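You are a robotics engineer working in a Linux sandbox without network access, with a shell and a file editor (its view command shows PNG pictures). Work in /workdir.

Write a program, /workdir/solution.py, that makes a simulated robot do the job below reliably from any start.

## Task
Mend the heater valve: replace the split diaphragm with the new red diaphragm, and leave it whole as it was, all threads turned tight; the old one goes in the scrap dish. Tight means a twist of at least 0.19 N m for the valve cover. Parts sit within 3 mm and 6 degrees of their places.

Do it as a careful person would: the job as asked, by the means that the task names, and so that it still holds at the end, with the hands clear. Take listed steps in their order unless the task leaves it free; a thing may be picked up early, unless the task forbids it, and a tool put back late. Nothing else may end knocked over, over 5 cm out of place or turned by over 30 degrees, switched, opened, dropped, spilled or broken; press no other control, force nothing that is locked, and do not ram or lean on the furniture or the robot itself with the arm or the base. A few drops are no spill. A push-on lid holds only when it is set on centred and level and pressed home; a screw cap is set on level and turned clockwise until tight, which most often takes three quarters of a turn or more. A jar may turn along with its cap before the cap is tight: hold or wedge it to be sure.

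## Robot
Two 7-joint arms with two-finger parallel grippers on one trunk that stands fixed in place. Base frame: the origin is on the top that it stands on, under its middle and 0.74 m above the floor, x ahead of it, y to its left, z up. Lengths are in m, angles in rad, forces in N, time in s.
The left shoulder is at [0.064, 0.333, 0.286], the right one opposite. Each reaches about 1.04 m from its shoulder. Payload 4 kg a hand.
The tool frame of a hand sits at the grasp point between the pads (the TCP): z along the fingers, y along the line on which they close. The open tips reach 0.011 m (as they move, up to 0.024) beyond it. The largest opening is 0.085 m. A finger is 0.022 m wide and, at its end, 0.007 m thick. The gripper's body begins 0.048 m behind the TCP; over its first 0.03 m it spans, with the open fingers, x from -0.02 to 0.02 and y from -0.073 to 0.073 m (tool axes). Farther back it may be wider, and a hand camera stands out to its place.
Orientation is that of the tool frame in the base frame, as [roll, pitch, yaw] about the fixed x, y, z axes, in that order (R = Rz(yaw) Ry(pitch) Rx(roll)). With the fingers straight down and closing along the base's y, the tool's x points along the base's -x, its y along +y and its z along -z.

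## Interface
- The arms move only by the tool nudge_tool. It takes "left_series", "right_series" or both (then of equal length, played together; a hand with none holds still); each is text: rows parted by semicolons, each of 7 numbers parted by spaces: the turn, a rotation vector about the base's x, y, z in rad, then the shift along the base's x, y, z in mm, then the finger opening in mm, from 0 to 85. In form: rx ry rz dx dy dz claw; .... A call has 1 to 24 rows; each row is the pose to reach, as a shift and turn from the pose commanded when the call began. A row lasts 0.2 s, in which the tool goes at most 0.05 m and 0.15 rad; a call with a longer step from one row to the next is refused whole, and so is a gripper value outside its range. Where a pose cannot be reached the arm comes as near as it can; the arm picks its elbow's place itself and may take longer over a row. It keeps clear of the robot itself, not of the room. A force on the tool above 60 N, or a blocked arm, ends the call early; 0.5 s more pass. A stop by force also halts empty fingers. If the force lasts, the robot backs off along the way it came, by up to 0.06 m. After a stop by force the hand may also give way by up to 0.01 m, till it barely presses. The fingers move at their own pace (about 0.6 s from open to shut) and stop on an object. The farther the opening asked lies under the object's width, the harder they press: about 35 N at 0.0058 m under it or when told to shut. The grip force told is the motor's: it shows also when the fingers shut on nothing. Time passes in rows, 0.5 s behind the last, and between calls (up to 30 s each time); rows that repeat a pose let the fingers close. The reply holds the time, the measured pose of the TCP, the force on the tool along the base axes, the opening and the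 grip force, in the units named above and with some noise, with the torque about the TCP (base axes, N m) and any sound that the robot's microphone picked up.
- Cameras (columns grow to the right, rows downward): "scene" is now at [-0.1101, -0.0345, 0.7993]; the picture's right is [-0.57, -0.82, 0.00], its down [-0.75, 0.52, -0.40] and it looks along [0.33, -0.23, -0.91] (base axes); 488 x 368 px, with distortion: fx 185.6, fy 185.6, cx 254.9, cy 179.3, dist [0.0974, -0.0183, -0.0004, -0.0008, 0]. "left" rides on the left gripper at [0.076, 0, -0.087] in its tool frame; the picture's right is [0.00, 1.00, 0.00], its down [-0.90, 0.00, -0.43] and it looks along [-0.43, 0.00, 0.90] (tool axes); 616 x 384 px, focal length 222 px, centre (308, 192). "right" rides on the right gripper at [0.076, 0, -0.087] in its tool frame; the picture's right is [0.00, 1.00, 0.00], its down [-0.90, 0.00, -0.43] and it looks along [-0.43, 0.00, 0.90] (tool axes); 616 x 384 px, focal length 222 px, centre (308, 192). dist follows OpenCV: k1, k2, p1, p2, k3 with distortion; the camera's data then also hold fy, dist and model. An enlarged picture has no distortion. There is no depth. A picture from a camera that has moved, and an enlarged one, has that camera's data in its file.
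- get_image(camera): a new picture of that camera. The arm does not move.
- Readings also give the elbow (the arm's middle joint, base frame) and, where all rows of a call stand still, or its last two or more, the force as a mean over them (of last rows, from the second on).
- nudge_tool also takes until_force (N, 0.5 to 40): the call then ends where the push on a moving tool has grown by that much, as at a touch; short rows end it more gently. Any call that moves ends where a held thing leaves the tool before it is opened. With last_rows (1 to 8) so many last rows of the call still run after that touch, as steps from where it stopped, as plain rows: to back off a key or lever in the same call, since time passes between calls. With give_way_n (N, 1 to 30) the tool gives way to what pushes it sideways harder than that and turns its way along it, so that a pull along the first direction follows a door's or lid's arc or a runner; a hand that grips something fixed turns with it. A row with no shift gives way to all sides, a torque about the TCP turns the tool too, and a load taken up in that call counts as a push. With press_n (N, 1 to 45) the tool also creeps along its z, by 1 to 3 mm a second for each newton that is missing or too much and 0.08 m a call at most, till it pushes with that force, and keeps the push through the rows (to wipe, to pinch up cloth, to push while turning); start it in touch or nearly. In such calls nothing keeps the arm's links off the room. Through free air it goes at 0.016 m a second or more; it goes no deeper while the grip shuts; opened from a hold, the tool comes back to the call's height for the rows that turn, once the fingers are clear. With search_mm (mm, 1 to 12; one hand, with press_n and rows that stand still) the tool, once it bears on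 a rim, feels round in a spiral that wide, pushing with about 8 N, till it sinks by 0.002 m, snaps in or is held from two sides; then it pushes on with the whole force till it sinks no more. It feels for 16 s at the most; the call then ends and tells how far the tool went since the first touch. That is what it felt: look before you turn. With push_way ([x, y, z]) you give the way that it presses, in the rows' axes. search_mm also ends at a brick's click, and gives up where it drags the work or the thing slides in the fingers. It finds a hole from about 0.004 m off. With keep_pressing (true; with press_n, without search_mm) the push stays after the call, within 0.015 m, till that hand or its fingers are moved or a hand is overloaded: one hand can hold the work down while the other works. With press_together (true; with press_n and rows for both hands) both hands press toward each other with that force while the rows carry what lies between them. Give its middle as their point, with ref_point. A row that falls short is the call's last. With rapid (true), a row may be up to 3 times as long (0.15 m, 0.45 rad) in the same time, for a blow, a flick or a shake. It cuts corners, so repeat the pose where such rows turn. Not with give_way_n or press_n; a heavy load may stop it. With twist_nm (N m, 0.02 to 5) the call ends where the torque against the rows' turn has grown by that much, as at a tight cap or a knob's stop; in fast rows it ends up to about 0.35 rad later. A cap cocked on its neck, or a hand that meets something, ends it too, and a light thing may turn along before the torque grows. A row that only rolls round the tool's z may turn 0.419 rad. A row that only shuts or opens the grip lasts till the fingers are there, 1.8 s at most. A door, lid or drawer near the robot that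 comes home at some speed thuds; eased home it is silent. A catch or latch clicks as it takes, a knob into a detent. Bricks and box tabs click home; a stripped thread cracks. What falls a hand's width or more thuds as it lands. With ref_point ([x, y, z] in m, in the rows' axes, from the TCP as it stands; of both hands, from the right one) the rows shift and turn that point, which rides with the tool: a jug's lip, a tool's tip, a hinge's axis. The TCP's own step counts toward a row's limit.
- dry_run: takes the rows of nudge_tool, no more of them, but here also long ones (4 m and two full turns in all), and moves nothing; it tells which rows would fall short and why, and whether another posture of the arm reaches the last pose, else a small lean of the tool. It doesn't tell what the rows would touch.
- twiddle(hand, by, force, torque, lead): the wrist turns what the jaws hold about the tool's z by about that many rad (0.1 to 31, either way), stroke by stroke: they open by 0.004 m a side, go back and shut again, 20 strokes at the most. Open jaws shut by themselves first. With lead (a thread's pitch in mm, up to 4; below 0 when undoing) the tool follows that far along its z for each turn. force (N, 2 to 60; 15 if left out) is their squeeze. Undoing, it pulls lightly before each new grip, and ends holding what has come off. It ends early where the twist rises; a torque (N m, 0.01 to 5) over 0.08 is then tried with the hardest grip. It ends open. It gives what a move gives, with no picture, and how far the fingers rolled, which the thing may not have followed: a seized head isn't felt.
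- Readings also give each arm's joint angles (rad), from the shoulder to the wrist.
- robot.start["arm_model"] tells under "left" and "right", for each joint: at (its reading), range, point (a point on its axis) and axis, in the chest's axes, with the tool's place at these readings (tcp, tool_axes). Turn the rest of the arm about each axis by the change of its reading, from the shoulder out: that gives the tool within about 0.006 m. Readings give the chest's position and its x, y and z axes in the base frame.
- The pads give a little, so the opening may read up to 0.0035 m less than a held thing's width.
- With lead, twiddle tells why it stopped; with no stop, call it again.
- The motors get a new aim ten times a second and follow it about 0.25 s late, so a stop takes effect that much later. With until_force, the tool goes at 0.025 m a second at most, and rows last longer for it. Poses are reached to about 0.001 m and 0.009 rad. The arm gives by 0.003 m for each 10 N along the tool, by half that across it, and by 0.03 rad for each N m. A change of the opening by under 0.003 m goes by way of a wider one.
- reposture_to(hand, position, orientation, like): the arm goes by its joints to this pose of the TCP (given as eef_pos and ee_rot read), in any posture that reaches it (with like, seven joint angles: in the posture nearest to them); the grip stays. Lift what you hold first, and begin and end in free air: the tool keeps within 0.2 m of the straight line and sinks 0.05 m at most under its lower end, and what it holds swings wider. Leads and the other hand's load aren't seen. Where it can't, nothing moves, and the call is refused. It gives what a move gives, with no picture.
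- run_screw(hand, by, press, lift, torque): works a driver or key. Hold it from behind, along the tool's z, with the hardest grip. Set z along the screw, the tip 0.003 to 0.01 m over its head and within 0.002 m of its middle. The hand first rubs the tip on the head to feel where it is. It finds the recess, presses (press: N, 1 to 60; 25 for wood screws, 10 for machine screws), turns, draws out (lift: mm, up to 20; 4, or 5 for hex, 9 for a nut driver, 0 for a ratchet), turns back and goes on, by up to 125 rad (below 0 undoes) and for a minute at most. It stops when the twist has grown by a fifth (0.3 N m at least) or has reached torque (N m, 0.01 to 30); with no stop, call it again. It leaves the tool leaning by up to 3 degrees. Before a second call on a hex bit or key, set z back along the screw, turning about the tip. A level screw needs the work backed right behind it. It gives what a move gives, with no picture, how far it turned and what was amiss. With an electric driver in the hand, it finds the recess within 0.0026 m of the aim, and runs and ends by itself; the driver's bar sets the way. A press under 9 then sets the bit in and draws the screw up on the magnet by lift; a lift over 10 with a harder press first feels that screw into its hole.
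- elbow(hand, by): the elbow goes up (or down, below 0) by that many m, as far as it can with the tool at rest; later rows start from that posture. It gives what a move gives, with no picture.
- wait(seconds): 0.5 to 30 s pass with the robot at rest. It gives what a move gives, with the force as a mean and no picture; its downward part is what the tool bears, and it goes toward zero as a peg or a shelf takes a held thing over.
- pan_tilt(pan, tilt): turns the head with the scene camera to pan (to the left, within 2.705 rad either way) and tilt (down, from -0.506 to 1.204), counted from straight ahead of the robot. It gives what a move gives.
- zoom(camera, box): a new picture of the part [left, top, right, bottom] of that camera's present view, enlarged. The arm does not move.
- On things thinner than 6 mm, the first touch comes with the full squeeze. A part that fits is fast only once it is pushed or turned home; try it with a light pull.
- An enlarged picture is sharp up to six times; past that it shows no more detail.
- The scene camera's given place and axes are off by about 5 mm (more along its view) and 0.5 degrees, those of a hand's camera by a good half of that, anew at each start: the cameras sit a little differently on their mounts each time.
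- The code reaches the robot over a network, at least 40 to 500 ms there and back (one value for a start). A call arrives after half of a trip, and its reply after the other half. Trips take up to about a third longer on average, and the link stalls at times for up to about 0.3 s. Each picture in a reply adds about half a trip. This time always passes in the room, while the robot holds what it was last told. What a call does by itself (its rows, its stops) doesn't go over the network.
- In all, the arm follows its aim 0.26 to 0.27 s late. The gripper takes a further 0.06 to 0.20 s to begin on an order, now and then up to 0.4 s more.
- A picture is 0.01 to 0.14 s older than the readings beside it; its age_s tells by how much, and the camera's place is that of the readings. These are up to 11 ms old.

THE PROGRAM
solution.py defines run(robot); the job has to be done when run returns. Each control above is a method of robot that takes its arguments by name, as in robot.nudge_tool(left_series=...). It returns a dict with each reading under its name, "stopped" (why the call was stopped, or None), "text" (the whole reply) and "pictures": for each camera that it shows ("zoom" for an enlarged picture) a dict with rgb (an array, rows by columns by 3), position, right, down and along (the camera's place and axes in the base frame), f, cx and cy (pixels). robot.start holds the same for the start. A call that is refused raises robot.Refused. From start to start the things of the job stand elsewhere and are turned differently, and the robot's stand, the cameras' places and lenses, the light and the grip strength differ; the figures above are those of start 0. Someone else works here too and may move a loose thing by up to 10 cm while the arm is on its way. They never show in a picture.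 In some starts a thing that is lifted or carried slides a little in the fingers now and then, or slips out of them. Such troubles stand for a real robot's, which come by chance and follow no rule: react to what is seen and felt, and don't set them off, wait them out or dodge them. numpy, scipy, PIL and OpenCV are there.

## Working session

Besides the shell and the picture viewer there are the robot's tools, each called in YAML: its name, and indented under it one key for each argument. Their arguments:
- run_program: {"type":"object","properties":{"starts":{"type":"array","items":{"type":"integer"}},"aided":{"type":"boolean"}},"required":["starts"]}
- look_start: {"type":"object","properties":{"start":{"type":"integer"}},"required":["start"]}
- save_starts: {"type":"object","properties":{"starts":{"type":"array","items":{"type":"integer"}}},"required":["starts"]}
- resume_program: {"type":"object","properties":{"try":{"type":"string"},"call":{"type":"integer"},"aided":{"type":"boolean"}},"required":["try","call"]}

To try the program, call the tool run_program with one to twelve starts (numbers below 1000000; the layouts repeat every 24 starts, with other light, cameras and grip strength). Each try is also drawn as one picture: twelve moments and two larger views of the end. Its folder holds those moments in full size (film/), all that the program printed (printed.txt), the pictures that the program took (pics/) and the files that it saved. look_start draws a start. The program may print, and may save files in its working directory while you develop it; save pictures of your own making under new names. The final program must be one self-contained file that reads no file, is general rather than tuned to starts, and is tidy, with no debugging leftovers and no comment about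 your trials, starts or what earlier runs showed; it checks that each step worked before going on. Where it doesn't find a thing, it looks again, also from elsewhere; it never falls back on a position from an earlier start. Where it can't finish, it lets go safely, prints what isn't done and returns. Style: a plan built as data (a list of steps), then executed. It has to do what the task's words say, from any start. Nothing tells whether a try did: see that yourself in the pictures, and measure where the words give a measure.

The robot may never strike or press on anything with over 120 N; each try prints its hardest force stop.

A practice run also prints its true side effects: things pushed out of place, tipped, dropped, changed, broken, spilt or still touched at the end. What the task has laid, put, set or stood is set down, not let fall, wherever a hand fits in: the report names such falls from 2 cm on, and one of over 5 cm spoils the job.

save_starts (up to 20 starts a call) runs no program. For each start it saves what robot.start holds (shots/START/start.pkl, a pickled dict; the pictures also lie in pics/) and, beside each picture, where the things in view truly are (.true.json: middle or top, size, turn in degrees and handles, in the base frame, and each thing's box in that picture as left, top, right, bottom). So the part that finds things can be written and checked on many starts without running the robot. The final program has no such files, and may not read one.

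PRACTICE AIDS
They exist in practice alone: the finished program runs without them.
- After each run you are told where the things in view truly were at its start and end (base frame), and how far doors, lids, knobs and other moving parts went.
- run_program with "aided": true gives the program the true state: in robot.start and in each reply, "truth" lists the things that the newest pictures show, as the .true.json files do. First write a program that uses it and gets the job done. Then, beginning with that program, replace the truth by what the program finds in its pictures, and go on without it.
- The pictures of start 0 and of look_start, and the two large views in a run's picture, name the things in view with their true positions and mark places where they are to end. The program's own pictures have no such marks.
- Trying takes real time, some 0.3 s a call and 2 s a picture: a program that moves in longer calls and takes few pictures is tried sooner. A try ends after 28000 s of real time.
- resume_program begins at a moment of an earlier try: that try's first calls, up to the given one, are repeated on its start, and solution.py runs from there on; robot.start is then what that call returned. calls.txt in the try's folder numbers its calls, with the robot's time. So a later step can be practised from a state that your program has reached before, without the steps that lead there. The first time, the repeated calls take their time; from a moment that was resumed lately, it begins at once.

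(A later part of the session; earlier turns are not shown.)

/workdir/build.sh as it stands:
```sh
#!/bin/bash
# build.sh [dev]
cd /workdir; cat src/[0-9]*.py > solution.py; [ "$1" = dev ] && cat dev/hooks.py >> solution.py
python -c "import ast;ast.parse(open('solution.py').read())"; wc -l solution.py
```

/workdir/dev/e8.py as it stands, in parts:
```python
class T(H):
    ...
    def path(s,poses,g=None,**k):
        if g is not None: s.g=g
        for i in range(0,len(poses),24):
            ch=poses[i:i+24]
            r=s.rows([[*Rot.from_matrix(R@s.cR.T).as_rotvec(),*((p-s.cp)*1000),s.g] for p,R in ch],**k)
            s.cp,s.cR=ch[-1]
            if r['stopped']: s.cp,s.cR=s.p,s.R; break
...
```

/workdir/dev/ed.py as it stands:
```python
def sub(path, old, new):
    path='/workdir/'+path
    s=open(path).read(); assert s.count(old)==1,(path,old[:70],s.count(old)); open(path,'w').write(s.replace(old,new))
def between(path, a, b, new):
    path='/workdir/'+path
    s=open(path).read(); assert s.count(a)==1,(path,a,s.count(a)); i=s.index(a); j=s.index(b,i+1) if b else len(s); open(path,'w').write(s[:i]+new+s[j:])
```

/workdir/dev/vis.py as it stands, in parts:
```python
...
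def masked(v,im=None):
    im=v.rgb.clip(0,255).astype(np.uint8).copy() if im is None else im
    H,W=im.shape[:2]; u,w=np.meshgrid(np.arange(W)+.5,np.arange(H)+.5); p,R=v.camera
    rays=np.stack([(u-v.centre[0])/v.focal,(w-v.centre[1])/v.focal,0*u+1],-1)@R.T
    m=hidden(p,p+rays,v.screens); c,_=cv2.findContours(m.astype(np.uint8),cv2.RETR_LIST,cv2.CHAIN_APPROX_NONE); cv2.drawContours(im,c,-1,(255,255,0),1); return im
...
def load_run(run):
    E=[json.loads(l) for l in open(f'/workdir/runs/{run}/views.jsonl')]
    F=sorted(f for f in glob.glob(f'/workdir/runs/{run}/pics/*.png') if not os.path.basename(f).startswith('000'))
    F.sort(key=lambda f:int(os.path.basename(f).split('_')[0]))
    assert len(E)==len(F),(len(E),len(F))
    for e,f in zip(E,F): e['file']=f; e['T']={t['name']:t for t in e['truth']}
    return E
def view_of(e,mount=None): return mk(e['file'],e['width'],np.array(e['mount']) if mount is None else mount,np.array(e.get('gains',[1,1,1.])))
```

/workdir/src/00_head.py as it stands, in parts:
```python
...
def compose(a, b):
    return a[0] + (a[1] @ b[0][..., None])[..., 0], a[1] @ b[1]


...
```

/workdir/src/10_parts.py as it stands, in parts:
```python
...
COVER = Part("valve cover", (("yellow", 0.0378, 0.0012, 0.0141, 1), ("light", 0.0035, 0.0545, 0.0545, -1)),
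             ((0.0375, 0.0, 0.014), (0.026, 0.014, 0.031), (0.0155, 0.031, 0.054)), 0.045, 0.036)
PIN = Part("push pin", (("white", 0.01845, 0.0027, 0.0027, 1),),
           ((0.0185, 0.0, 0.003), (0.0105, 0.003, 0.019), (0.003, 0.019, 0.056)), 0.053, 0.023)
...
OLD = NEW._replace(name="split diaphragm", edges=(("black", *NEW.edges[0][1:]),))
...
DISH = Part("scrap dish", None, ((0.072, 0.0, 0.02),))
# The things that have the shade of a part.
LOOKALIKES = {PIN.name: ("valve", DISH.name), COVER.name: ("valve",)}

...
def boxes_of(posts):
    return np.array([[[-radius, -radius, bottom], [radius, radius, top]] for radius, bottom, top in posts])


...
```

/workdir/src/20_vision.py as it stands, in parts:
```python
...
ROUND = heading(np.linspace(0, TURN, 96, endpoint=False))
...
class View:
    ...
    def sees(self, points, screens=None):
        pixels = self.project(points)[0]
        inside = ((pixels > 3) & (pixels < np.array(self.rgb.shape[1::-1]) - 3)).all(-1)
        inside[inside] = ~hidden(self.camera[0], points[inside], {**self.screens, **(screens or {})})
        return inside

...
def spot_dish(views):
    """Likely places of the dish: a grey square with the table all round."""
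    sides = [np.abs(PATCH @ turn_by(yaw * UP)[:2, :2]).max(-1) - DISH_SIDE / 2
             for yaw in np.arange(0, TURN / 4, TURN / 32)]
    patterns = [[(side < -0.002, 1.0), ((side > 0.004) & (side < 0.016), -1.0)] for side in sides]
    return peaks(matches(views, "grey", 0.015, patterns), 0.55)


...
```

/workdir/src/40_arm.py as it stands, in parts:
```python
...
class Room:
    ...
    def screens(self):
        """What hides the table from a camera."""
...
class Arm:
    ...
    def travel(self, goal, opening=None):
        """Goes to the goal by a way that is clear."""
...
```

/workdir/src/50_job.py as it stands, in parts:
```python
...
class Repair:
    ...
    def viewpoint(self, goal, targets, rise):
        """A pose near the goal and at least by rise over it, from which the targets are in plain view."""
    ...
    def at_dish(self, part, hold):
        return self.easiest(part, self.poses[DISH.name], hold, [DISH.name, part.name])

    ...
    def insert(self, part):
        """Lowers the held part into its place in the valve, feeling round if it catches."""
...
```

```bash
cd /workdir && sed -n 1,420p src/50_job.py
```

```text
# ---------------------------------------------------------------- the work

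YAWS = np.linspace(0, TURN, 48, endpoint=False)
SPINS = (np.zeros((len(YAWS), 3)), turn_by(YAWS[:, None] * UP))
LEANS = (0.0, 0.17, -0.17, 0.35, -0.35, 0.52)
FLAT = TURN / 8
FALLEN = 0.7
# The cover is tight from 0.19 N m on; the aim leaves room for the noise of the readings.
TIGHT_AIM = 0.28
# The valve stands loose.  Pressed to the table, it does not turn along with its cover.
LIGHT_PRESS, FIRM_PRESS = ({"press_n": force, "push_way": [0, 0, -1]} for force in (6, 16))
LIGHT_PULL = {"press_n": 5, "push_way": [0, 0, 1]}
# A stroke ends at either end of the thread, with too little twist to take the valve round.
GENTLY = {"pace": 0.07, "twist_nm": 0.12}


def grip_width(part):
    return 2 * part.posts[-1][0]


def clear_opening(part):
    return grip_width(part) + 0.022


def hover_height(part):
    """How far the hand rises from its grip to be well clear of the part."""
    return height_of(part) - part.bite + 0.03


def rest_height(part):
    """The height at which the part's foot comes to rest when it is set into the valve."""
    return part.seat + (THREAD_LENGTH if part is COVER else 0)


def hold_on(part, lean):
    """The hand's pose in the part's frame when it grips the part with this lean."""
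    axes, low_side = hand_axes(0.0, lean), np.copysign(0.011, lean)
    corner = np.array([low_side * (1 - abs(lean) / 0.8), 0, part.bite])
    return corner - axes @ [low_side, 0, tip_reach(grip_width(part))], axes


def around(pose, hold):
    """The hand's poses with this hold on a part at this pose, one for each yaw."""
    return compose(pose, compose(SPINS, hold))


def level_at(point):
    return np.array(point, float), np.eye(3)


def apart(a, b):
    """The distance between points as seen from above."""
    return length((a - b)[..., :2])


def hull(part, pose, margin):
    """Points round the part, for a picture to take in."""
    (_, radius, near, far, _), (top_radius, _, top) = part.edges[0], part.posts[-1]
    rings = [(radius + margin, np.nanmin([near, far])), (radius + margin, far), (top_radius, top + margin)]
    return pose[0] + np.vstack([r * ROUND[::8] + z * UP for r, z in rings]) @ pose[1].T


class Repair:
    """What is known of the things on the table, and the steps of the job."""

    def __init__(self, robot):
        self.room = Room()
        self.arms = [Arm(robot, hand, self.room) for hand in ("left", "right")]
        self.arm = None
        self.poses = {}
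        self.last_seen = {}
        self.fitted = [OLD, PIN, COVER]
        self.tries = 0
        self.surface = np.full(GRID.shape[:2], np.nan)

    # -- keeping track

    @property
    def valve(self):
        """What the valve looks like now."""
        looks = ((COVER, SHUT), (OLD, WORN), (NEW, MENDED))
        return next((look for part, look in looks if part in self.fitted), EMPTY)

    @property
    def centre(self):
        return self.poses["valve"][0] * [1, 1, 0]

    @property
    def valve_top(self):
        return max([RIM_HEIGHT] + [part.seat + height_of(part) for part in self.fitted])

    def seat_of(self, part):
        return level_at(self.centre + part.seat * UP)

    def note(self, thing, pose, sure=True):
        """Takes note of where a thing is, or seems to be, and renews the obstacles."""
        self.poses[thing.name] = pose
        if sure:
            self.last_seen[thing.name] = pose[0]
        things = self.room.things
        things["valve"] = [(*self.centre[:2], PLATE_RADIUS, 0, PLATE_HEIGHT),
                           (*self.centre[:2], 0.04, 0, self.valve_top)]
        for part in (COVER, PIN, OLD, NEW, DISH):
            things.pop(part.name, None)
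            if part in self.fitted:
                self.poses[part.name], self.last_seen[part.name] = self.seat_of(part), self.centre
            elif part.name in self.poses and part is not self.arm.held:
                x, y, z = self.poses[part.name][0]
                things[part.name] = [(x, y, part.posts[0][0], 0, z + height_of(part))]

    def count_in(self, part):
        """Takes note that the part now sits in the valve, and so tells where that is."""
        if part not in self.fitted:
            self.fitted.append(part)
            place = self.poses[part.name][0] * [1, 1, 0]
            self.note(self.valve, level_at(place + (rest_height(part) - part.seat) * UP))

    def beside(self, part):
        """The names of the part and of what it lies in, which the fingers may come close to."""
        place = self.poses[part.name][0]
        return [part.name] + [name for name in ("valve", DISH.name) if apart(self.poses[name][0], place) < 0.06]

    def look(self):
        view = self.arm.look()
        self.chart(view)
        return view

    def chart(self, view):
        """Renews the map of the bare, level places."""
        bare = np.full(self.surface.shape, np.nan)
        for shade, height in SURFACES.items():
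            values, seen = view.shade_at(shade, GRID + height * UP)
            bare[values > 0.5] = height
        self.surface = np.where(seen > 0, bare, self.surface)

    # -- finding things

    def haunt(self, thing):
        """Where a thing is to be expected: a middle, and a reach round it."""
        return (self.last_seen[thing.name], 0.14) if thing.name in self.last_seen else (self.centre, 0.33)

    def candidates(self, thing, views, least):
        """The places where these views seem to show a thing, the likeliest first."""
        if thing is DISH:
            found = spot_dish(views)
        else:
            found = spot_part(views, thing, [0.0] if thing.seat is None else [0.004, thing.seat], least)
        if self.poses:
            middle, reach = self.haunt(thing)
            found = [(score - 2 * max(apart(place, middle) - reach, 0), place) for score, place in found]
        others = set(self.room.things) - set(LOOKALIKES.get(thing.name, ()))
        places = [place for score, place in sorted(found, key=lambda peak: -peak[0]) if score > least]
        return [place for place in places
                if (apart(place, self.centre) < 0.03 if place[2] > 0.02 else self.room.distance(place, others) > 0.008)]

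    def spot(self, thing, views):
        """The likeliest pose of a thing in these views; None if they don't show it."""
        return next(map(level_at, self.candidates(thing, views, 0.4)), None)

    def lookout(self, places, weights):
        """An easy, new pose high over the table whose camera sees most of the places, and which it sees."""
        arm = self.arm
        _, bearing = arm.bearing(weights @ places / weights.sum())
        radius, swing, height, roll = (grid.ravel() for grid in np.meshgrid(
            (0.24, 0.31, 0.38), (-0.6, -0.3, 0, 0.3, 0.6), (0.26, 0.35), (-2.2, -1.5, -0.7, 0, 0.7, 1.5, 2.2)))
        points, axes = arm.over(radius, bearing + swing, height), hand_axes(bearing + swing + roll, 0.0)
        seen = arm.sight(points, axes, places) & (length(places - points[:, None]) < 0.52)
        change = np.abs(roll - arm.roll)
        cost = arm.strain(points, axes) - seen @ weights / weights.sum() + 0.03 * np.abs(swing)
        best = np.argmin(cost + 0.01 * change + 0.2 * (change < 0.5))
        return (points[best], axes[best]), seen[best]

    def search(self, thing):
        """Looks for a thing from here and then from other places, till it is seen."""
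        middle, reach = self.haunt(thing)
        places = GRID[::8, ::8].reshape(-1, 3)
        places = places[(apart(places, middle) < reach) & (self.room.distance(places, self.room.things) > 0.03)]
        weights = np.ones(len(places))
        for _ in range(7):
            pose = self.spot(thing, [self.look()])
            if pose is not None:
                return self.note(thing, pose, sure=thing is DISH)
            goal, seen = self.lookout(places, weights)
            self.arm.travel(goal)
            weights[seen] *= 0.15
        raise Trouble(f"the {thing.name} is not to be seen")

    def viewpoint(self, goal, targets, rise):
        """A pose near the goal and at least by rise over it, from which the targets are in plain view."""
        arm = self.arm
        up, side, across = (grid.ravel() for grid in np.meshgrid(
            (0, 0.02, 0.05, 0.09, 0.14), (-0.11, -0.08, -0.06, -0.04, -0.02, 0, 0.025, 0.05),
            (-0.09, -0.05, 0, 0.05, 0.09)))
        yaw = yaw_and_lean(goal[1])[0]
        offsets = np.outer(up + rise, UP) + np.outer(side, heading(yaw)) + np.outer(across, heading(yaw + TURN / 4))
        points, axes = goal[0] + offsets, np.broadcast_to(goal[1], (len(offsets), 3, 3))
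        cost = arm.strain(points, axes) - 2 * arm.sight(points, axes, targets).mean(1) + 3 * length(offsets)
        return points[np.argmin(cost)], goal[1]

    def measure(self, part, slack):
        """Fits a part in a close picture of where it should be; gives its pose, or None, and the picture."""
        expected = self.poses[part.name]
        view = self.arm.zoom(hull(part, expected, 0.015))
        pose, quality = fit(part, [view], expected, slack)
        if quality < 0.7:
            guess = self.spot(part, [view])
            if guess is not None:
                pose, quality = max((pose, quality), fit(part, [view], guess, slack), key=lambda result: result[1])
        if part is SHUT:
            pose = pose[0], turn_by(flats_of(view, pose[0] + height_of(SHUT) * UP) * UP)
        return (pose if quality > 0.45 else None), view

    def approach(self, part, plan, slack, rise):
        """Goes to look at a part from near the pose that plan gives for working on it, till the part
        is found where it was expected; gives that pose."""
        for _ in range(5):
            expected = self.poses[part.name]
            self.arm.travel(self.viewpoint(plan(), hull(part, expected, 0.004), rise))
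            pose, view = self.measure(part, slack)
            if pose is None:
                self.search(part)
                continue
            if tilt_of(pose[1][:, 2]) > 0.05:
                pose = self.second_view(part, pose, view)
            self.note(part, pose)
            if length(pose[0] - expected[0]) < 0.012:
                return plan()
        raise Trouble(f"the {part.name} could not be measured")

    def second_view(self, part, pose, view):
        """Settles the tilt of a part with a picture from another side."""
        points, axes = around(level_at(pose[0] + 0.1 * UP), hold_on(part, 0.0))
        change = np.abs(wrap(YAWS - yaw_and_lean(self.arm.aim[1])[0]))
        best = np.argmin(self.arm.strain(points, axes) + np.abs(change - 1.6))
        self.arm.travel(self.viewpoint((points[best], axes[best]), hull(part, pose, 0.004), 0))
        views = [view, self.arm.zoom(hull(part, pose, 0.015))]
        fits = [fit(part, views, start, TUMBLING) for start in (pose, level_at(pose[0]))]
        better, quality = max(fits, key=lambda result: result[1])
        return better if quality > 0.45 else pose

    def view_dish(self, part, hold, rise):
        """Goes to look at the whole dish, till it is found where it was expected; gives its place."""
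        for _ in range(4):
            expected = self.poses[DISH.name][0]
            self.arm.travel(self.viewpoint(self.at_dish(part, hold)[0], expected + 0.085 * ROUND[::6], rise))
            self.search(DISH)
            if apart(self.poses[DISH.name][0], expected) < 0.025:
                return self.poses[DISH.name][0]
        raise Trouble("the dish could not be measured")

    def lies_in_dish(self, part):
        """Looks whether the part lies in the dish, if it may."""
        if self.arm.held or apart(self.poses[part.name][0], self.poses[DISH.name][0]) > DISH_SIDE:
            return False
        dish = self.view_dish(part, hold_on(part, 0.0), 0.08)
        pose, _ = self.measure(part, TUMBLING)
        return pose is not None and apart(pose[0], dish) < 0.025

    def circle(self, place, distance):
        """Takes the camera to three sides of a place in turn, looking down at it aslant from this distance."""
        arm = self.arm
        roll, lean = (grid.ravel() for grid in np.meshgrid(np.linspace(-2.5, 2.5, 21), np.linspace(-0.2, 0.5, 8)))
        axes = hand_axes(arm.bearing(place)[1] + roll, lean)
        points = place - axes @ (arm.camera[0] + distance * np.array([-0.3, 0, 0.95]))
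        cost = 2 * arm.strain(points, axes, opening=WIDE_OPEN) - 0.5 * lean
        chosen = [np.argmin(cost + 0.1 * np.abs(np.abs(roll) - 2))]
        for _ in range(2):
            cost = cost + np.maximum(1 - np.abs(wrap(roll - roll[chosen[-1]])) / 2, 0) ** 2
            chosen.append(np.argmin(cost))
        for index in sorted(chosen, key=lambda k: -roll[k] * np.copysign(1, arm.roll)):
            if arm.way_to((points[index], axes[index]), WIDE_OPEN) is not None:
                arm.travel((points[index], axes[index]), WIDE_OPEN)
            yield

    def survey(self, part):
        """Looks for a part that may have fallen, from afar and then from near; tells if it was found."""
        views = [self.look() for _ in self.circle(self.haunt(part)[0] * [1, 1, 0], 0.32)]
        fits = [fit_solid(part, views, place) for place in self.candidates(part, views, 0.12)[:5]]
        pose, score = max(fits, key=lambda result: result[1], default=(None, 0))
        if score < 0.3:
            return False
        middle = pose[0] + height_of(part) / 3 * pose[1][:, 2]
        views = [self.arm.zoom(middle + 0.06 * np.vstack([np.eye(3), -np.eye(3)])) for _ in self.circle(middle, 0.21)]
        pose, score = fit_solid(part, views, middle - height_of(part) / 3 * UP)
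        found = score > (0.7 if apart(pose[0], self.centre) < PLATE_RADIUS else 0.45)
        if found:
            self.note(part, pose)
        return found

    # -- choosing how to hold

    def costs(self, pose, hold, skip, opening):
        """The hand's poses round a part, and how hard each is to take and to rise from."""
        points, axes = around(pose, hold)
        strain = self.arm.strain(np.stack([points, points + 0.04 * UP, points + 0.08 * UP]), axes, skip, opening)
        return points, axes, strain.max(0)

    def easiest(self, part, pose, hold, skip):
        """The best of the hand's poses with this hold on the part, and its cost."""
        points, axes, cost = self.costs(pose, hold, skip, clear_opening(part))
        roll = self.arm.roll_at(points, axes)
        cost = cost + 0.02 * np.abs(roll - self.arm.roll) + 0.015 * np.abs(roll)
        best = np.argmin(cost)
        return (points[best], axes[best]), cost[best]

    def stroke(self, hold, way):
        """The best stroke with this hold on two flats of the cover: the hand's first pose, its cost, and the angle."""
        cover = raised(self.poses["valve"], COVER.seat)
        points, axes, strain = self.costs(cover, hold, ["valve"], clear_opening(COVER))
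        roll, steps = self.arm.roll_at(points, axes), round(FLAT / YAWS[1])
        choices = []
        for flats in (1, 2):
            worst = np.max([np.roll(strain + 0.01 * np.abs(roll), -way * k) for k in range(flats * steps + 1)], 0)
            best = steps * np.argmin(worst[::steps])
            choices.append(((points[best], axes[best]), worst[best] + 0.6 / flats, way * flats * FLAT))
        return min(choices, key=lambda choice: choice[1])

    def at_valve(self, part, hold):
        """The best pose of the hand that holds the part in its seat, and its cost."""
        return self.easiest(part, self.seat_of(part), hold, ["valve", part.name])

    def at_dish(self, part, hold):
        return self.easiest(part, self.poses[DISH.name], hold, [DISH.name, part.name])

    def choose_grip(self, part, onward):
        """The hand's pose on the part, with a lean that also suits the place that it goes on to."""
        choices = []
        for lean in LEANS:
            hold = hold_on(part, lean)
            pose, cost = self.easiest(part, self.poses[part.name], hold, self.beside(part))
            choices.append((cost + 0.4 * abs(lean) + (onward(part, hold)[1] if onward else 0), pose))
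        return min(choices, key=lambda choice: choice[0])[1]

    # -- taking

    def grip(self, part, width):
        self.arm.fingers(SHUT_TIGHT)
        if abs(self.arm.width - width) > 0.003:
            raise Trouble(f"the fingers did not get the {part.name}")

    def close_on(self, part, goal):
        """Sinks round the part with open fingers, sees that it is still there, and grips it.
        Gives the hand's pose for the grip as the part lies now."""
        arm, mark = self.arm, self.valve if part in self.fitted else part
        arm.travel(raised(goal, hover_height(part)), clear_opening(part))
        if arm.move(goal, step=0.005, until_force=8):
            raise Trouble(f"the fingers met something on the way to the {part.name}")
        expected = self.poses[mark.name]
        pose, quality = fit(mark, [arm.zoom(hull(mark, expected, 0.012))], expected, SLIDING)
        if quality < 0.4:
            raise Trouble(f"the {part.name} is not between the fingers")
        self.note(mark, pose)
        goal = goal[0] + pose[0] - expected[0], goal[1]
        arm.move(goal)
        self.grip(part, grip_width(part))
        return goal

    def take_up(self, part, in_hand):
        """Lifts the gripped part clear, gently at first."""
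        arm, start, in_valve = self.arm, self.arm.aim, "valve" in self.beside(part)
        if arm.move(raised(start, 0.012), step=0.002, until_force=9) or arm.force[2] < -5:
            arm.move(start, step=0.003)
            if part is COVER and in_valve:
                self.count_in(COVER)
            raise Trouble(f"the {part.name} does not come away")
        arm.held, arm.in_hand, arm.held_width = part, in_hand, arm.width
        self.tries = 0
        if part in self.fitted:
            self.fitted.remove(part)
        self.note(self.valve, level_at(self.centre))
        self.lift_clear(in_valve)

    def lift_clear(self, of_valve):
        arm = self.arm
        height = self.valve_top + arm.sag + 0.006 if of_valve else arm.carry_height
        arm.move(raised(arm.aim, max(height - arm.foot[2], 0)), step=0.012)

    def stand_up(self, part):
        """Grips a fallen part across its rim, swings it as near upright as the hand can, and sets it down.
        It is not set down on edge, as it would roll away."""
        arm, (foot, axes) = self.arm, self.poses[part.name]
        (radius, _, top), tilt = part.posts[0], tilt_of(axes[:, 2])
        opening, pad = min(2 * radius + 0.02, WIDE_OPEN), (tip_reach(2 * radius) - 0.008) * UP
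        leans, choices = np.arange(-1.25, 0.8, 0.1), []
        releases = [(0.8 * radius * UP - hand @ pad, hand) for hand in hand_axes(0.0, leans)]
        place = level_at(self.free_place(part, hold_on(part, 0.0)))
        onward = np.array([self.costs(place, hold, [part.name], opening)[2].min() for hold in releases])
        towards = np.arctan2(axes[1, 2], axes[0, 2])
        for way, yaw in product((1, -1), YAWS[::3] if tilt > np.pi - 0.15 else [towards]):
            hands = hand_axes(yaw + (way < 0) * np.pi, leans)
            points = foot + top / 2 * axes[:, 2] - hands @ pad
            strain = arm.strain(np.stack([points, points + 0.04 * UP, points + 0.08 * UP]), hands, [part.name], opening)
            left = tilt + way * (leans - leans[:, None])
            cost = strain.max(0)[:, None] + onward + np.abs(left - 0.2) + 2 * (np.abs(left - 1.65) < 0.35)
            first, last = np.unravel_index(np.argmin(cost), cost.shape)
            choices.append((cost[first, last], (points[first], hands[first]), releases[last]))
        _, goal, release = min(choices, key=lambda choice: choice[0])
        arm.travel(raised(goal, 0.07), opening)
        if arm.move(goal, step=0.004, until_force=5):
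            raise Trouble(f"the fingers met something on the way to the fallen {part.name}")
        self.grip(part, 2 * radius)
        self.take_up(part, invert(release))
        self.put_down_by_touch()

    def find_again(self, part):
        """Looks whether the part has fallen over, and stands it up if so."""
        for _ in range(5):
            if not self.survey(part) or tilt_of(self.poses[part.name][1][:, 2]) < FALLEN:
                return
            self.stand_up(part)
        raise Trouble(f"the {part.name} does not stay upright")

    def pick_up(self, part, onward=None):
        """Takes the part from wherever it is, with a grip that suits the place that it goes on to.
        Every other try begins with a look at whether the part has fallen over."""
        if self.arm.held:
            return
        if part is COVER and part in self.fitted:
            return self.unscrew_cover()
```

```bash
cd /workdir && sed -n 421,900p src/50_job.py; cat dev/hooks.py
```

```text
        self.arm.unwind()
        self.tries += 1
        if self.tries > 1 and part in self.fitted:
            self.fitted.remove(part)
        if self.tries % 2 == 0:
            self.find_again(part)
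        mark, slack = (self.valve, SLIDING) if part in self.fitted else (part, TUMBLING)
        goal = self.approach(mark, lambda: self.choose_grip(part, onward), slack, hover_height(part))
        self.take_up(part, compose(invert(self.close_on(part, goal)), self.poses[part.name]))

    def check_hold(self):
        """Sees how the part lies in the fingers.  If that can't be made out, the part is put down."""
        arm, part = self.arm, self.arm.held
        pose = compose(arm.pose, arm.in_hand)
        view = arm.zoom(np.vstack([hull(part, pose, 0.015), hull(part, raised(pose, -arm.sag), 0.008)]))
        best, quality = None, 0.45
        for swing, sunk in product((0.0, 0.25, -0.25), np.append(np.arange(0, arm.sag, 0.006), -0.006)):
            within = compose((np.zeros(3), turn_by([0, swing, 0])), compose(invert(arm.pose), raised(pose, -sunk)))
            found = fit(part, [view], arm.pose, SLIPPING, within)
            if found[1] > quality:
                best, quality = found
            if quality > 0.7:
                break
        if best is None:
            self.put_down_by_touch()
            raise Trouble(f"the {part.name} sat askew in the fingers")
        arm.in_hand = compose(invert(arm.pose), best)

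    # -- putting

    def upright_over(self, point):
        """The hand's pose, near its present one, that holds the part upright with its foot at the point."""
        axes = tipped_to((self.arm.aim[1] @ self.arm.in_hand[1])[:, 2]).T @ self.arm.aim[1]
        return point - axes @ self.arm.in_hand[0], axes

    def lower(self, depth, step, force=3):
        """Sinks till the held part touches, but no deeper than this; gives the height of its foot at the touch."""
        arm = self.arm
        if not arm.move(raised(arm.aim, depth - arm.foot[2]), step=step, until_force=force):
            raise Trouble(f"there is nothing under the {arm.held.name}")
        return arm.foot[2]

    def let_go(self):
        arm, part = self.arm, self.arm.held
        pose, arm.held = level_at(arm.foot), None
        self.note(part, pose)
        arm.fingers(arm.width + 0.022)
        arm.move(raised(arm.aim, hover_height(part)), step=0.01)

    def over_floor(self, part, floor, hold, skip):
        """The hand's pose in which it carries the part in, with this hold, over a place; and its cost."""
        goal, cost = self.easiest(part, level_at(floor), hold, skip)
        return raised(goal, (self.arm.carry_height if self.arm.held else 0.04) + (0.012 if skip else -floor[2])), cost

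    def carry_to(self, floor, skip):
        self.arm.travel(self.over_floor(self.arm.held, floor, invert(self.arm.in_hand), skip)[0])

    def set_down(self, floor, skip):
        """Sets the held part down with its foot at this point."""
        arm, part = self.arm, self.arm.held
        self.carry_to(floor, skip)
        self.check_hold()
        if arm.move(raised(self.upright_over(floor), 0.008), step=0.004, until_force=4) \
                or self.lower(floor[2] - 0.012, 0.001) > floor[2] + 0.004:
            raise Trouble(f"the {part.name} met something before the place where it was to stand")
        self.let_go()

    def put_down_by_touch(self):
        part = self.arm.held
        place = self.free_place(part, invert(self.arm.in_hand))
        self.carry_to(place, ())
        self.lower(-0.045, 0.002)
        self.let_go()
        self.note(part, level_at(place))

    def free_place(self, part, hold):
        """A bare, level place near the valve, clear of all things, that the hand can get at with this hold."""
        self.look()
        bare = sum(ndimage.distance_transform_edt(self.surface == height) for height in SURFACES.values()) * CELL
        places = (GRID + np.nan_to_num(self.surface)[..., None] * UP)[::5, ::5]
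        spare, gap = (room - part.posts[0][0] for room in (bare[::5, ::5], self.room.distance(places)))
        costs = length(places - self.centre) + 4 * np.maximum(0.03 - spare, 0) + 3 * np.maximum(0.06 - gap, 0)
        roomy = (spare > 0.012) & (gap > 0.03)
        choices = []
        for near, place in sorted(zip(costs[roomy], places[roomy]), key=lambda choice: choice[0])[:120]:
            goal, cost = self.over_floor(part, place, hold, ())
            choices.append((near + cost, place, goal))
        while choices:
            _, place, goal = min(choices, key=lambda choice: choice[0])
            if self.arm.way_to(goal, self.arm.width) is not None:
                return place
            choices = [choice for choice in choices if apart(choice[1], place) > 0.08]
        raise Trouble(f"no free place for the {part.name} is seen")

    def insert(self, part):
        """Lowers the held part into its place in the valve, feeling round if it catches."""
        arm = self.arm
        home = rest_height(part)
        rise = self.valve_top + arm.sag + 0.006 - part.seat
        goal = self.approach(self.valve, lambda: self.at_valve(part, invert(arm.in_hand))[0], SLIDING, rise)
        arm.travel(raised(goal, rise))
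        self.check_hold()
        goal = self.upright_over(self.centre + (self.valve_top + 0.004) * UP)
        if arm.move(goal, step=0.004, until_force=4):
            raise Trouble(f"the {part.name} met the valve too early")
        arm.settle(goal[0])
        if all(self.lower(home - 0.008, 0.002 if part is COVER else 0.001, force) > home + 0.0008 for force in (3, 5)):
            arm.rest(search_mm=3, **LIGHT_PRESS)
        if not -0.003 < arm.foot[2] - home < 0.0017:
            raise Trouble(f"the {part.name} does not go in")

    # -- turning the cover

    def screwed(self, pose, angle):
        """The hand's pose on the cover when that is turned by this angle."""
        spin = turn_by(angle * UP)
        return self.centre + spin @ (pose[0] - self.centre) + angle / TURN * THREAD_PITCH * UP, spin @ pose[1]

    def turn(self, start, angle, pace, **options):
        """Turns the gripped cover from this pose of the hand; tells if it was stopped."""
        angles = np.linspace(0, angle, int(np.ceil(abs(angle) / pace)) + 1)
        return self.arm.play([self.screwed(start, share) for share in angles], **options)

    def follows_pull(self):
        """Pulls lightly at the gripped cover; tells whether it rises."""
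        arm, height = self.arm, self.arm.pose[0][2]
        if arm.play([arm.aim] * 8, **LIGHT_PULL):
            raise Trouble("the hand was stopped while it pulled at the cover")
        return arm.pose[0][2] > height + 0.0015 and arm.force[2] > -4

    def regrip(self, start, angle):
        """Lets go of the cover after a stroke, turns the hand back and grips again; gives the hand's pose."""
        start = raised(start, angle / TURN * THREAD_PITCH)
        self.arm.fingers(clear_opening(COVER))
        angles = np.linspace(angle, 0, int(np.ceil(abs(angle) / ROW_TURN)) + 1)
        if self.arm.play([self.screwed(start, share) for share in angles]):
            raise Trouble("the hand met something as it turned back")
        self.grip(COVER, grip_width(COVER))
        return start

    def grip_cover(self, way):
        """Grips the cover on the valve for strokes this way round; gives the hand's pose and their angle."""
        def plan():
            strokes = [(self.stroke(hold_on(COVER, lean), way), lean) for lean in LEANS]
            return min(strokes, key=lambda choice: choice[0][1] + 0.4 * abs(choice[1]))[0]

        self.arm.unwind()
        self.approach(SHUT, lambda: plan()[0], FREE, hover_height(COVER))
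        goal, _, angle = plan()
        return self.close_on(COVER, goal), angle

    def tighten(self):
        """Turns the gripped cover on in small steps, by its flats, till it is tight."""
        arm, twists = self.arm, [0.0, 0.0]
        if arm.width > grip_width(COVER) + 0.0012:
            self.regrip(self.screwed(arm.pose, FLAT / 2), -FLAT / 2)
        start = arm.pose
        for angle in -0.025 * np.arange(1, 17):
            arm.play([self.screwed(start, angle)] * 4, **FIRM_PRESS)
            twists.append(arm.twist_about(self.centre))
            if np.mean(twists[-3:]) > TIGHT_AIM:
                break
        else:
            raise Trouble("the cover does not get tight")
        arm.fingers(clear_opening(COVER))
        arm.move(raised(arm.aim, hover_height(COVER)), step=0.01)

    # -- the steps

    def look_over_table(self):
        """Draws both hands back, finds the leaflet and the valve, and chooses the hand that works."""
        views = [arm.first_view for arm in self.arms]
        for arm in self.arms:
            arm.rise_to(PARK_HEIGHT)
        for arm in self.arms:
            for roll in np.copysign(1.5, arm.roll) * np.array([1, 0, -1]):
                arm.travel(arm.parked(roll))
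                views.append(arm.look())
        self.room.leaflet = find_leaflet(views)
        for view in views:
            view.screens.update(self.room.screens())
            self.chart(view)
        valve = self.spot(SHUT, views)
        if valve is None:
            raise Trouble("the valve is not to be seen")
        self.arm, idle = sorted(self.arms, key=lambda arm: arm.bearing(valve[0])[0])
        self.note(SHUT, valve)
        for thing in (NEW, DISH):
            pose = self.spot(thing, views)
            if pose is not None:
                self.note(thing, pose)
        self.make_way(idle)
        for thing in (NEW, DISH):
            if thing.name not in self.poses:
                self.search(thing)
                self.make_way(idle)

    def make_way(self, idle):
        """Swings the idle hand outward no farther than the work needs."""
        bearings = idle.bearing(idle.aim[0])[1] + np.sign(idle.shoulder[1]) * np.linspace(0, 1, 11)
        points = idle.over(PARK_RADIUS, bearings, PARK_HEIGHT)
        places = np.array([pose[0] for pose in self.poses.values()])
        best = np.argmax(np.minimum(apart(points[:, None], places).min(1), 0.21))
        self.room.things.pop("idle hand", None)
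        if best:
            idle.travel((points[best], turn_by((bearings[best] - bearings[0]) * UP) @ idle.aim[1]))
        camera = compose(idle.pose, idle.camera)[0]
        self.room.things["idle hand"] = [(*idle.pose[0][:2], 0.08, PARK_HEIGHT - 0.015, 0.8),
                                         (*camera[:2], 0.035, camera[2] - 0.03, camera[2] + 0.1)]

    def check_camera(self):
        """Finds how the hand's camera sits, and its colour cast, from pictures of the valve from several sides."""
        arm, views = self.arm, []
        side = np.copysign(1, arm.roll)
        for roll, rise in ((1.6, 0.2), (1.6, 0.055), (0.0, 0.055), (-1.6, 0.055), (-0.8, 0.16)):
            yaw = arm.bearing(self.centre)[1] + side * roll
            grips = [compose((self.seat_of(COVER)[0], turn_by((yaw + more) * UP)), hold_on(COVER, lean))
                     for more in (0, -0.3, 0.3) for lean in (0.0, 0.2, 0.4)]
            grip = min(grips, key=lambda pose: arm.strain(*raised(pose, rise)))
            arm.travel(self.viewpoint(grip, hull(SHUT, self.poses["valve"], 0.01), rise))
            pose, view = self.measure(SHUT, FREE)
            if pose is None:
                self.search(SHUT)
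                raise Trouble("the valve was not where it had been seen")
            self.note(SHUT, level_at(pose[0] * [1, 1, 0]))
            views.append(view)
        mount, pose, error = calibrate(views, self.poses["valve"])
        if error > 0.0004:
            raise Trouble("the pictures of the valve do not agree")
        arm.mount[:] = mount
        arm.gains *= white_balance(views, STEEL_HUE)
        self.note(SHUT, pose)

    def unscrew_cover(self):
        """Loosens the cover with the valve pressed to the table, and turns it till it lifts off."""
        start, angle = self.grip_cover(1)
        in_hand = compose(invert(start), raised(self.poses["valve"], COVER.seat))
        if self.poses["valve"][0][2] < THREAD_LENGTH / 2:
            self.arm.rest(**FIRM_PRESS)
            if self.turn(start, FLAT, 0.04, **FIRM_PRESS):
                raise Trouble("the hand was stopped while it loosened the cover")
            start = self.regrip(start, FLAT)
        for _ in range(round(4 * TURN / angle)):
            stopped = self.turn(start, angle, **GENTLY)
            near_top = compose(self.screwed(start, angle), in_hand)[0][2] > rest_height(COVER) - 0.0005
            if (stopped or near_top) and self.follows_pull():
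                return self.take_up(COVER, in_hand)
            if stopped:
                break
            start = self.regrip(start, angle)
        raise Trouble("the cover does not come off")

    def put_aside(self, part):
        self.pick_up(part)
        self.set_down(self.free_place(part, invert(self.arm.in_hand)), ())
        if self.measure(part, TUMBLING)[0] is None:
            raise Trouble(f"the {part.name} is not seen where it was set down")

    def scrap(self, part):
        arm = self.arm
        if self.lies_in_dish(part):
            return
        self.pick_up(part, self.at_dish)
        dish = self.view_dish(part, invert(arm.in_hand), arm.carry_height + 0.016)
        self.set_down(dish + DISH_FLOOR * UP, [DISH.name])
        if not self.lies_in_dish(part):
            raise Trouble(f"the {part.name} is not in the dish")

    def fit_in(self, part):
        if part in self.fitted:
            return
        self.pick_up(part, self.at_valve)
        self.insert(part)
        self.let_go()
        pose, _ = self.measure(part, TUMBLING)
        if pose is None or apart(pose[0], self.centre) > 0.015 or abs(pose[0][2] - rest_height(part)) > 0.007 \
                or tilt_of(pose[1][:, 2]) > 0.085:
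            raise Trouble(f"the {part.name} does not sit right")
        self.note(part, pose)
        self.count_in(part)

    def screw_on_cover(self):
        arm = self.arm
        self.fit_in(COVER)
        start, angle = self.grip_cover(-1)
        for stroke in range(round(-4 * TURN / angle)):
            if stroke:
                start = self.regrip(start, angle)
            if self.turn(start, angle, **GENTLY, **LIGHT_PRESS):
                break
        self.tighten()
        self.approach(SHUT, lambda: raised(arm.aim, -hover_height(COVER)), FREE, hover_height(COVER))
        if self.poses["valve"][0][2] > 0.0015:
            self.unscrew_cover()
            raise Trouble("the cover got tight before it was down")

    def withdraw(self):
        self.arm.travel(raised(self.arm.aim, max(0.25 - self.arm.aim[0][2], 0)))

    # -- after trouble

    def recover(self):
        """Forgets what has slipped out, and gets the hand clear of the work."""
        arm = self.arm
        if arm is None:
            return
        if arm.lost:
            self.note(arm.lost, level_at(arm.foot * [1, 1, 0]))
            arm.lost = None
        if arm.held:
            self.lift_clear(apart(arm.foot, self.centre) < PLATE_RADIUS + 0.04)
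        else:
            arm.fingers(max(arm.width, clear_opening(COVER)))
            arm.rise_to(0.17, step=0.01)
            arm.unwind()

    def give_up(self):
        """Sets down what the hand still holds, on a free place or else right here, and takes the hand clear."""
        arm = self.arm
        if arm is None:
            return
        if arm.held:
            with suppress(Trouble):
                self.put_down_by_touch()
        if arm.held:
            self.lower(-0.045, 0.002)
            self.let_go()
        self.withdraw()


PLAN = [
    ("look over the table", Repair.look_over_table),
    ("check the hand's camera", Repair.check_camera),
    ("unscrew the cover", Repair.pick_up, COVER),
    ("put the cover aside", Repair.put_aside, COVER),
    ("put the push pin aside", Repair.put_aside, PIN),
    ("lay the split diaphragm in the scrap dish", Repair.scrap, OLD),
    ("fit the red diaphragm", Repair.fit_in, NEW),
    ("fit the push pin", Repair.fit_in, PIN),
    ("set the cover on", Repair.fit_in, COVER),
    ("screw the cover tight", Repair.screw_on_cover),
    ("see that the split diaphragm is still in the dish", Repair.scrap, OLD),
    ("take the hand clear", Repair.withdraw),
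]
ATTEMPTS = 8


def carry_out(robot, repair, title, step, *arguments):
    """Tries a step, and after trouble again; tells whether it was done."""
    for attempt in range(ATTEMPTS):
        try:
            if attempt:
                repair.recover()
            step(repair, *arguments)
            return True
        except (Trouble, ValueError, robot.Refused) as trouble:
            print(f"{title}: {trouble}")
    return False


def run(robot):
    repair = Repair(robot)
    for index, entry in enumerate(PLAN):
        if not carry_out(robot, repair, *entry):
            carry_out(robot, repair, "get clear", Repair.recover)
            carry_out(robot, repair, "let go safely", Repair.give_up)
            print("Not done: " + "; ".join(title for title, *_ in PLAN[index:]))
            return
    print("The valve is mended.")

# ======== development log (not part of the final program)
import json as _json, time as _time, traceback as _tb
np.set_printoptions(precision=4, suppress=True, linewidth=250)
_LOG = open('log.txt', 'w'); _T = {}; _N = [0]; _J = []; _TAG = ['']
def log(*a): print(*a, file=_LOG, flush=True)
def _mm(v): return np.round(np.asarray(v) * 1000, 1).tolist()
_TN = {'valve': 'heater valve'}
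def _truth(part):
    t = _T.get(_TN.get(part.name, part.name))
    if not t: return ''
    c = np.array(t['centre']); c[2] -= t['size'][2] / 2 if t['tilt'] < 3 else height_of(part) / 2
    return c, t['tilt']
class _Spy:
    def __init__(s, r): s.r = r; s.start = r.start; s.Refused = r.Refused; s.see(r.start)
    def see(s, r):
        for t in r.get('truth') or []: _T[t['name']] = t
    def __getattr__(s, n):
        def call(**k):
            _N[0] += 1; r = getattr(s.r, n)(**k); s.see(r)
            h = k.get('camera') or k.get('hand') or ('left' if 'left_series' in k else 'right')
            if n in ('zoom', 'get_image'):
                a = _J[0].arms[h != 'left']
                log(f'  {_N[0]} {n} {h}')
                open('views.jsonl', 'a').write(_json.dumps(dict(n=_N[0], tag=_TAG[0], valve=_J[0].poses['valve'][0].tolist() if 'valve' in _J[0].poses else None, in_hand=a.held and [x.tolist() for x in a.in_hand], tool=[x.tolist() for x in a.pose], hand=h, width=a.width, held=a.held and a.held.name, mount=a.mount.tolist(), gains=a.gains.tolist(), truth=list(_T.values()), fitted=[p.name for p in _J[0].fitted])) + '\n')
            elif h + '_eef_pos' in r:
                R = Rotation.from_euler('xyz', r[h + '_ee_rot']).as_matrix(); y, l = yaw_and_lean(R)
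                o = {x: v for x, v in k.items() if 'series' not in x}; rows = k.get(h + '_series', '').count(';') + 1
                log(f"  {_N[0]} {n[:5]} {h[0]} x{rows} {o or ''} t{r['time']} p{_mm(r[h+'_eef_pos'])} y{np.degrees(y):.0f} l{np.degrees(l):.1f} F{r[h+'_wrist_force']} M{r[h+'_moment']} {'foot'+str(_mm(compose((np.array(r[h+'_eef_pos']),R),_J[0].arm.in_hand)[0])) if _J and _J[0].arm and _J[0].arm.held else ''} w{r[h+'_grip_width']} g{r[h+'_gripper_force']} q{np.round(r[h+'_joint angles'],1).tolist()}",
                    ('STOP ' + r['stopped'][:150]) if r['stopped'] else '', *['HEARD ' + x for x in r['text'].split('\n') if 'sound' in x.lower() or 'heard' in x.lower()])
            return r
        return call
_fit = fit
def fit(part, views, frame, slack, within=None, **k):
    pose, q = _fit(part, views, frame, slack, within, **k); t = _truth(part)
    log(f'    fit {part.name} {"hand" if within else ""} q{q:.2f} at{_mm(pose[0])} tilt{np.degrees(tilt_of(pose[1][:,2])):.1f}', f'err{_mm(pose[0]-t[0])} T{t[1]}' if t else '',
        f'inhand{_mm(compose(invert(frame),pose)[0])} a{np.degrees(yaw_and_lean(pose[1].T@frame[1])[1]):.1f}' if within else '')
    return pose, q
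_fs = fit_solid
def fit_solid(part, views, places):
    t0 = _time.process_time(); pose, q = _fs(part, views, places); t = _T.get(part.name, {})
    log(f'    solid {part.name} s{q:.2f} at{_mm(pose[0])} axis{pose[1][:,2].round(2)} tilt{np.degrees(tilt_of(pose[1][:,2])):.0f} mid{_mm(pose[0]+height_of(part)/2*pose[1][:,2])} T{t.get("centre")} {t.get("tilt")} {_time.process_time()-t0:.0f}s')
    return pose, q
_cal = calibrate
def calibrate(views, valve):
    r = _cal(views, valve); log('    calibrate', _mm(r[0]), _mm(r[1][0]), _mm(r[2])); return r
def _wrap(name):
    f = getattr(Repair, name)
    def g(self, *a, **k):
        t0 = _time.process_time(); r = f(self, *a, **k)
        log(f'    {name}', getattr(a[0], 'name', a[0]) if a and not isinstance(a[0], np.ndarray) else '', '->', _mm(r[0]) if isinstance(r, tuple) else r, f'{_time.process_time()-t0:.1f}s'); return r
    setattr(Repair, name, g)
for _n in ('spot', 'free_place', 'lower'): _wrap(_n)
_tw = Arm.twist_about
def _t(self, p): r = _tw(self, p); log('    twist', round(r, 3)); return r
Arm.twist_about = _t
_init = Repair.__init__
def _i(self, robot): _J.append(self); _init(self, robot)
Repair.__init__ = _i
def _step(title, f):
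    def g(self, *a):
        log('==', title)
        try: f(self, *a)
        except Exception as e: log('!!', repr(e), [x.name for x in _tb.extract_tb(e.__traceback__)][1:]); raise
    return g
PLAN = [(e[0], _step(e[0], e[1]), *e[2:]) for e in PLAN]
_run = run
def run(robot):
    _run(_Spy(robot)); log('cpu', _time.process_time(), 'calls', _N[0])
```

```bash
cd /workdir && ls runs | tail -8; d=$(ls -d runs/034*107*); echo $d; grep -n "== lay the split" $d/log.txt; awk '/== lay the split/{f=1} f' $d/log.txt | grep -E "spot|get_image|!!|==" | head -40; cat dev/vis.py
```

```text
033_start94
033_start95
034_start100
034_start107
034_start113
034_start114
034_start90
034_start99
runs/034_start107
142:== lay the split diaphragm in the scrap dish
173:== lay the split diaphragm in the scrap dish
== lay the split diaphragm in the scrap dish
  114 get_image left
    spot scrap dish -> [158.0, 286.0, 0.0] 0.4s
  118 get_image left
    spot scrap dish -> [130.0, 78.0, 0.0] 0.4s
  121 get_image left
    spot scrap dish -> [158.0, 278.0, 0.0] 0.4s
  124 get_image left
    spot scrap dish -> [130.0, 78.0, 0.0] 0.5s
!! Trouble('the dish could not be measured') ['scrap', 'view_dish']
== lay the split diaphragm in the scrap dish
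  128 get_image left
    spot scrap dish -> [138.0, 74.0, 0.0] 0.5s
  136 get_image left
    spot scrap dish -> [130.0, 82.0, 0.0] 0.5s
== fit the red diaphragm
== fit the push pin
== set the cover on
    spot valve cover -> [278.0, 146.0, 4.0] 0.1s
    spot valve cover -> [230.0, 302.0, 45.0] 0.1s
== screw the cover tight
    spot valve -> [234.0, 298.0, 0.0] 0.1s
== see that the split diaphragm is still in the dish
  260 get_image left
    spot scrap dish -> [130.0, 82.0, 0.0] 0.4s
== take the hand clear
import sys; sys.path.insert(0,'/workdir/dev')
from data import *
exec(''.join(open(f'/workdir/src/{n}.py').read() for n in('00_head','10_parts','20_vision')))
CAM=(np.array([0.076,0,-0.087]),np.array([[0,1,0],[-0.9024,0,-0.4308],[-0.4308,0,0.9024]]).T)
def mk(p,opening=0.085,mount=None,gains=np.ones(3)):
    if isinstance(p,str): p=pic(p)
    cam=(np.array(p['position']),np.array([p['right'],p['down'],p['along']]).T)
    tool=compose(cam,invert(CAM)); v=View(p,gains,np.zeros(6) if mount is None else mount,{'fingers':(tool,finger_boxes(opening))}); v.tool=tool
    return v
def draw(v,part,pose,im=None,reach=0.001):
    im=v.rgb.clip(0,255).astype(np.uint8).copy() if im is None else im
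    o=v.outline(part,pose,reach)
    for _,r,n,f,s in part.edges:
        for z in(n,f):
            if np.isfinite(z):
                for p in v.project(pose[0]+(r*ROUND+z*UP)[::2]@pose[1].T)[0]: cv2.circle(im,tuple(np.clip(p,-1e4,1e4).astype(int)),0,(0,0,255),-1)
    e=v.misfit(o,pose)
    for p,x in zip(o.pixels,e): cv2.circle(im,tuple(p.astype(int)),1,(0,255,0) if abs(x)<0.0004 else (255,0,255),-1)
    return im
def masked(v,im=None):
    im=v.rgb.clip(0,255).astype(np.uint8).copy() if im is None else im
    H,W=im.shape[:2]; u,w=np.meshgrid(np.arange(W)+.5,np.arange(H)+.5); p,R=v.camera
    rays=np.stack([(u-v.centre[0])/v.focal,(w-v.centre[1])/v.focal,0*u+1],-1)@R.T
    m=hidden(p,p+rays,v.screens); c,_=cv2.findContours(m.astype(np.uint8),cv2.RETR_LIST,cv2.CHAIN_APPROX_NONE); cv2.drawContours(im,c,-1,(255,255,0),1); return im
I3=np.eye(3)
def load_run(run):
    E=[json.loads(l) for l in open(f'/workdir/runs/{run}/views.jsonl')]
    F=sorted(f for f in glob.glob(f'/workdir/runs/{run}/pics/*.png') if not os.path.basename(f).startswith('000'))
    F.sort(key=lambda f:int(os.path.basename(f).split('_')[0]))
    assert len(E)==len(F),(len(E),len(F))
    for e,f in zip(E,F): e['file']=f; e['T']={t['name']:t for t in e['truth']}
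    return E
def view_of(e,mount=None): return mk(e['file'],e['width'],np.array(e['mount']) if mount is None else mount,np.array(e.get('gains',[1,1,1.])))
```

```bash
cd /workdir && cat > /tmp/d.py <<'E'
import sys; sys.path.insert(0,'/workdir/dev')
from vis import *
E=load_run('034_start107')
ims=[]
for e in E:
    if e['n'] in (114,118,121,128):
        v=view_of(e)
        if e['held']:
            tool=(np.array(e['tool'][0]),np.array(e['tool'][1])); ih=(np.array(e['in_hand'][0]),np.array(e['in_hand'][1]))
            v.screens['h']=(compose(tool,ih),boxes_of(OLD.posts))
        print(e['n'],np.round(e['tool'][0],3),[(round(float(s),2),p.round(3).tolist()) for s,p in spot_dish([v])])
        sq=np.array([0.13,0.08,0.015])+np.stack(np.meshgrid(*[np.arange(-0.05,0.051,0.004)]*2,[0.]),-1).reshape(-1,3)
        print('  seen share',v.sees(sq).mean())
        ims.append(masked(v))
Image=__import__('PIL.Image').Image
Image.fromarray(np.vstack([np.hstack(ims[:2]),np.hstack(ims[2:4])])).save('/tmp/m.png')
E
python /tmp/d.py
```

```text
114 [0.151 0.058 0.071] [(0.7, [0.158, 0.286, 0.0])]
  seen share 0.41124260355029585
118 [0.187 0.282 0.211] [(0.6, [0.07, 0.318, 0.0]), (0.93, [0.13, 0.078, 0.0])]
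  seen share 1.0
121 [0.15  0.058 0.071] [(0.7, [0.158, 0.282, 0.0])]
  seen share 0.41863905325443784
128 [0.149 0.058 0.07 ] [(0.58, [0.138, 0.074, 0.0]), (0.69, [0.158, 0.278, 0.0])]
  seen share 0.42011834319526625
```

View /tmp/m.png

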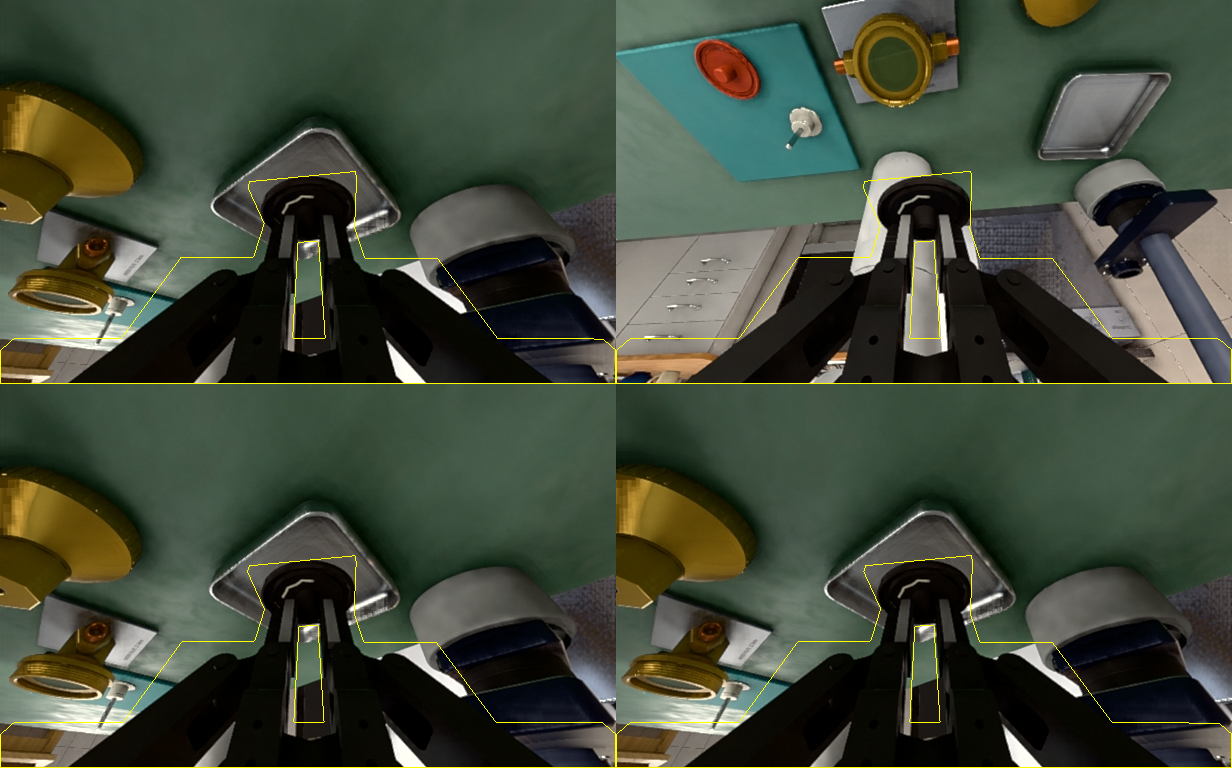

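```bash
cd /workdir && cat > /tmp/e.py <<'E'
import sys; sys.path.insert(0,'/workdir/dev')
from ed import *
sub('src/10_parts.py','LOOKALIKES = {PIN.name: ("valve", DISH.name), COVER.name: ("valve",)}','LOOKALIKES = {PIN.name: ("valve", DISH.name), COVER.name: ("valve",), DISH.name: ("valve",)}')
sub('src/50_job.py','''        for _ in range(4):
            expected = self.poses[DISH.name][0]
            self.arm.travel(self.viewpoint(self.at_dish(part, hold)[0], expected + 0.085 * ROUND[::6], rise))
''','''        rings = np.vstack([radius * ROUND[::6] for radius in (0.04, 0.085)])
        for _ in range(4):
            expected = self.poses[DISH.name][0]
            self.arm.travel(self.viewpoint(self.at_dish(part, hold)[0], expected + rings, rise))
''')
E
python /tmp/e.py && ./build.sh dev
```

```text
1747 solution.py
```

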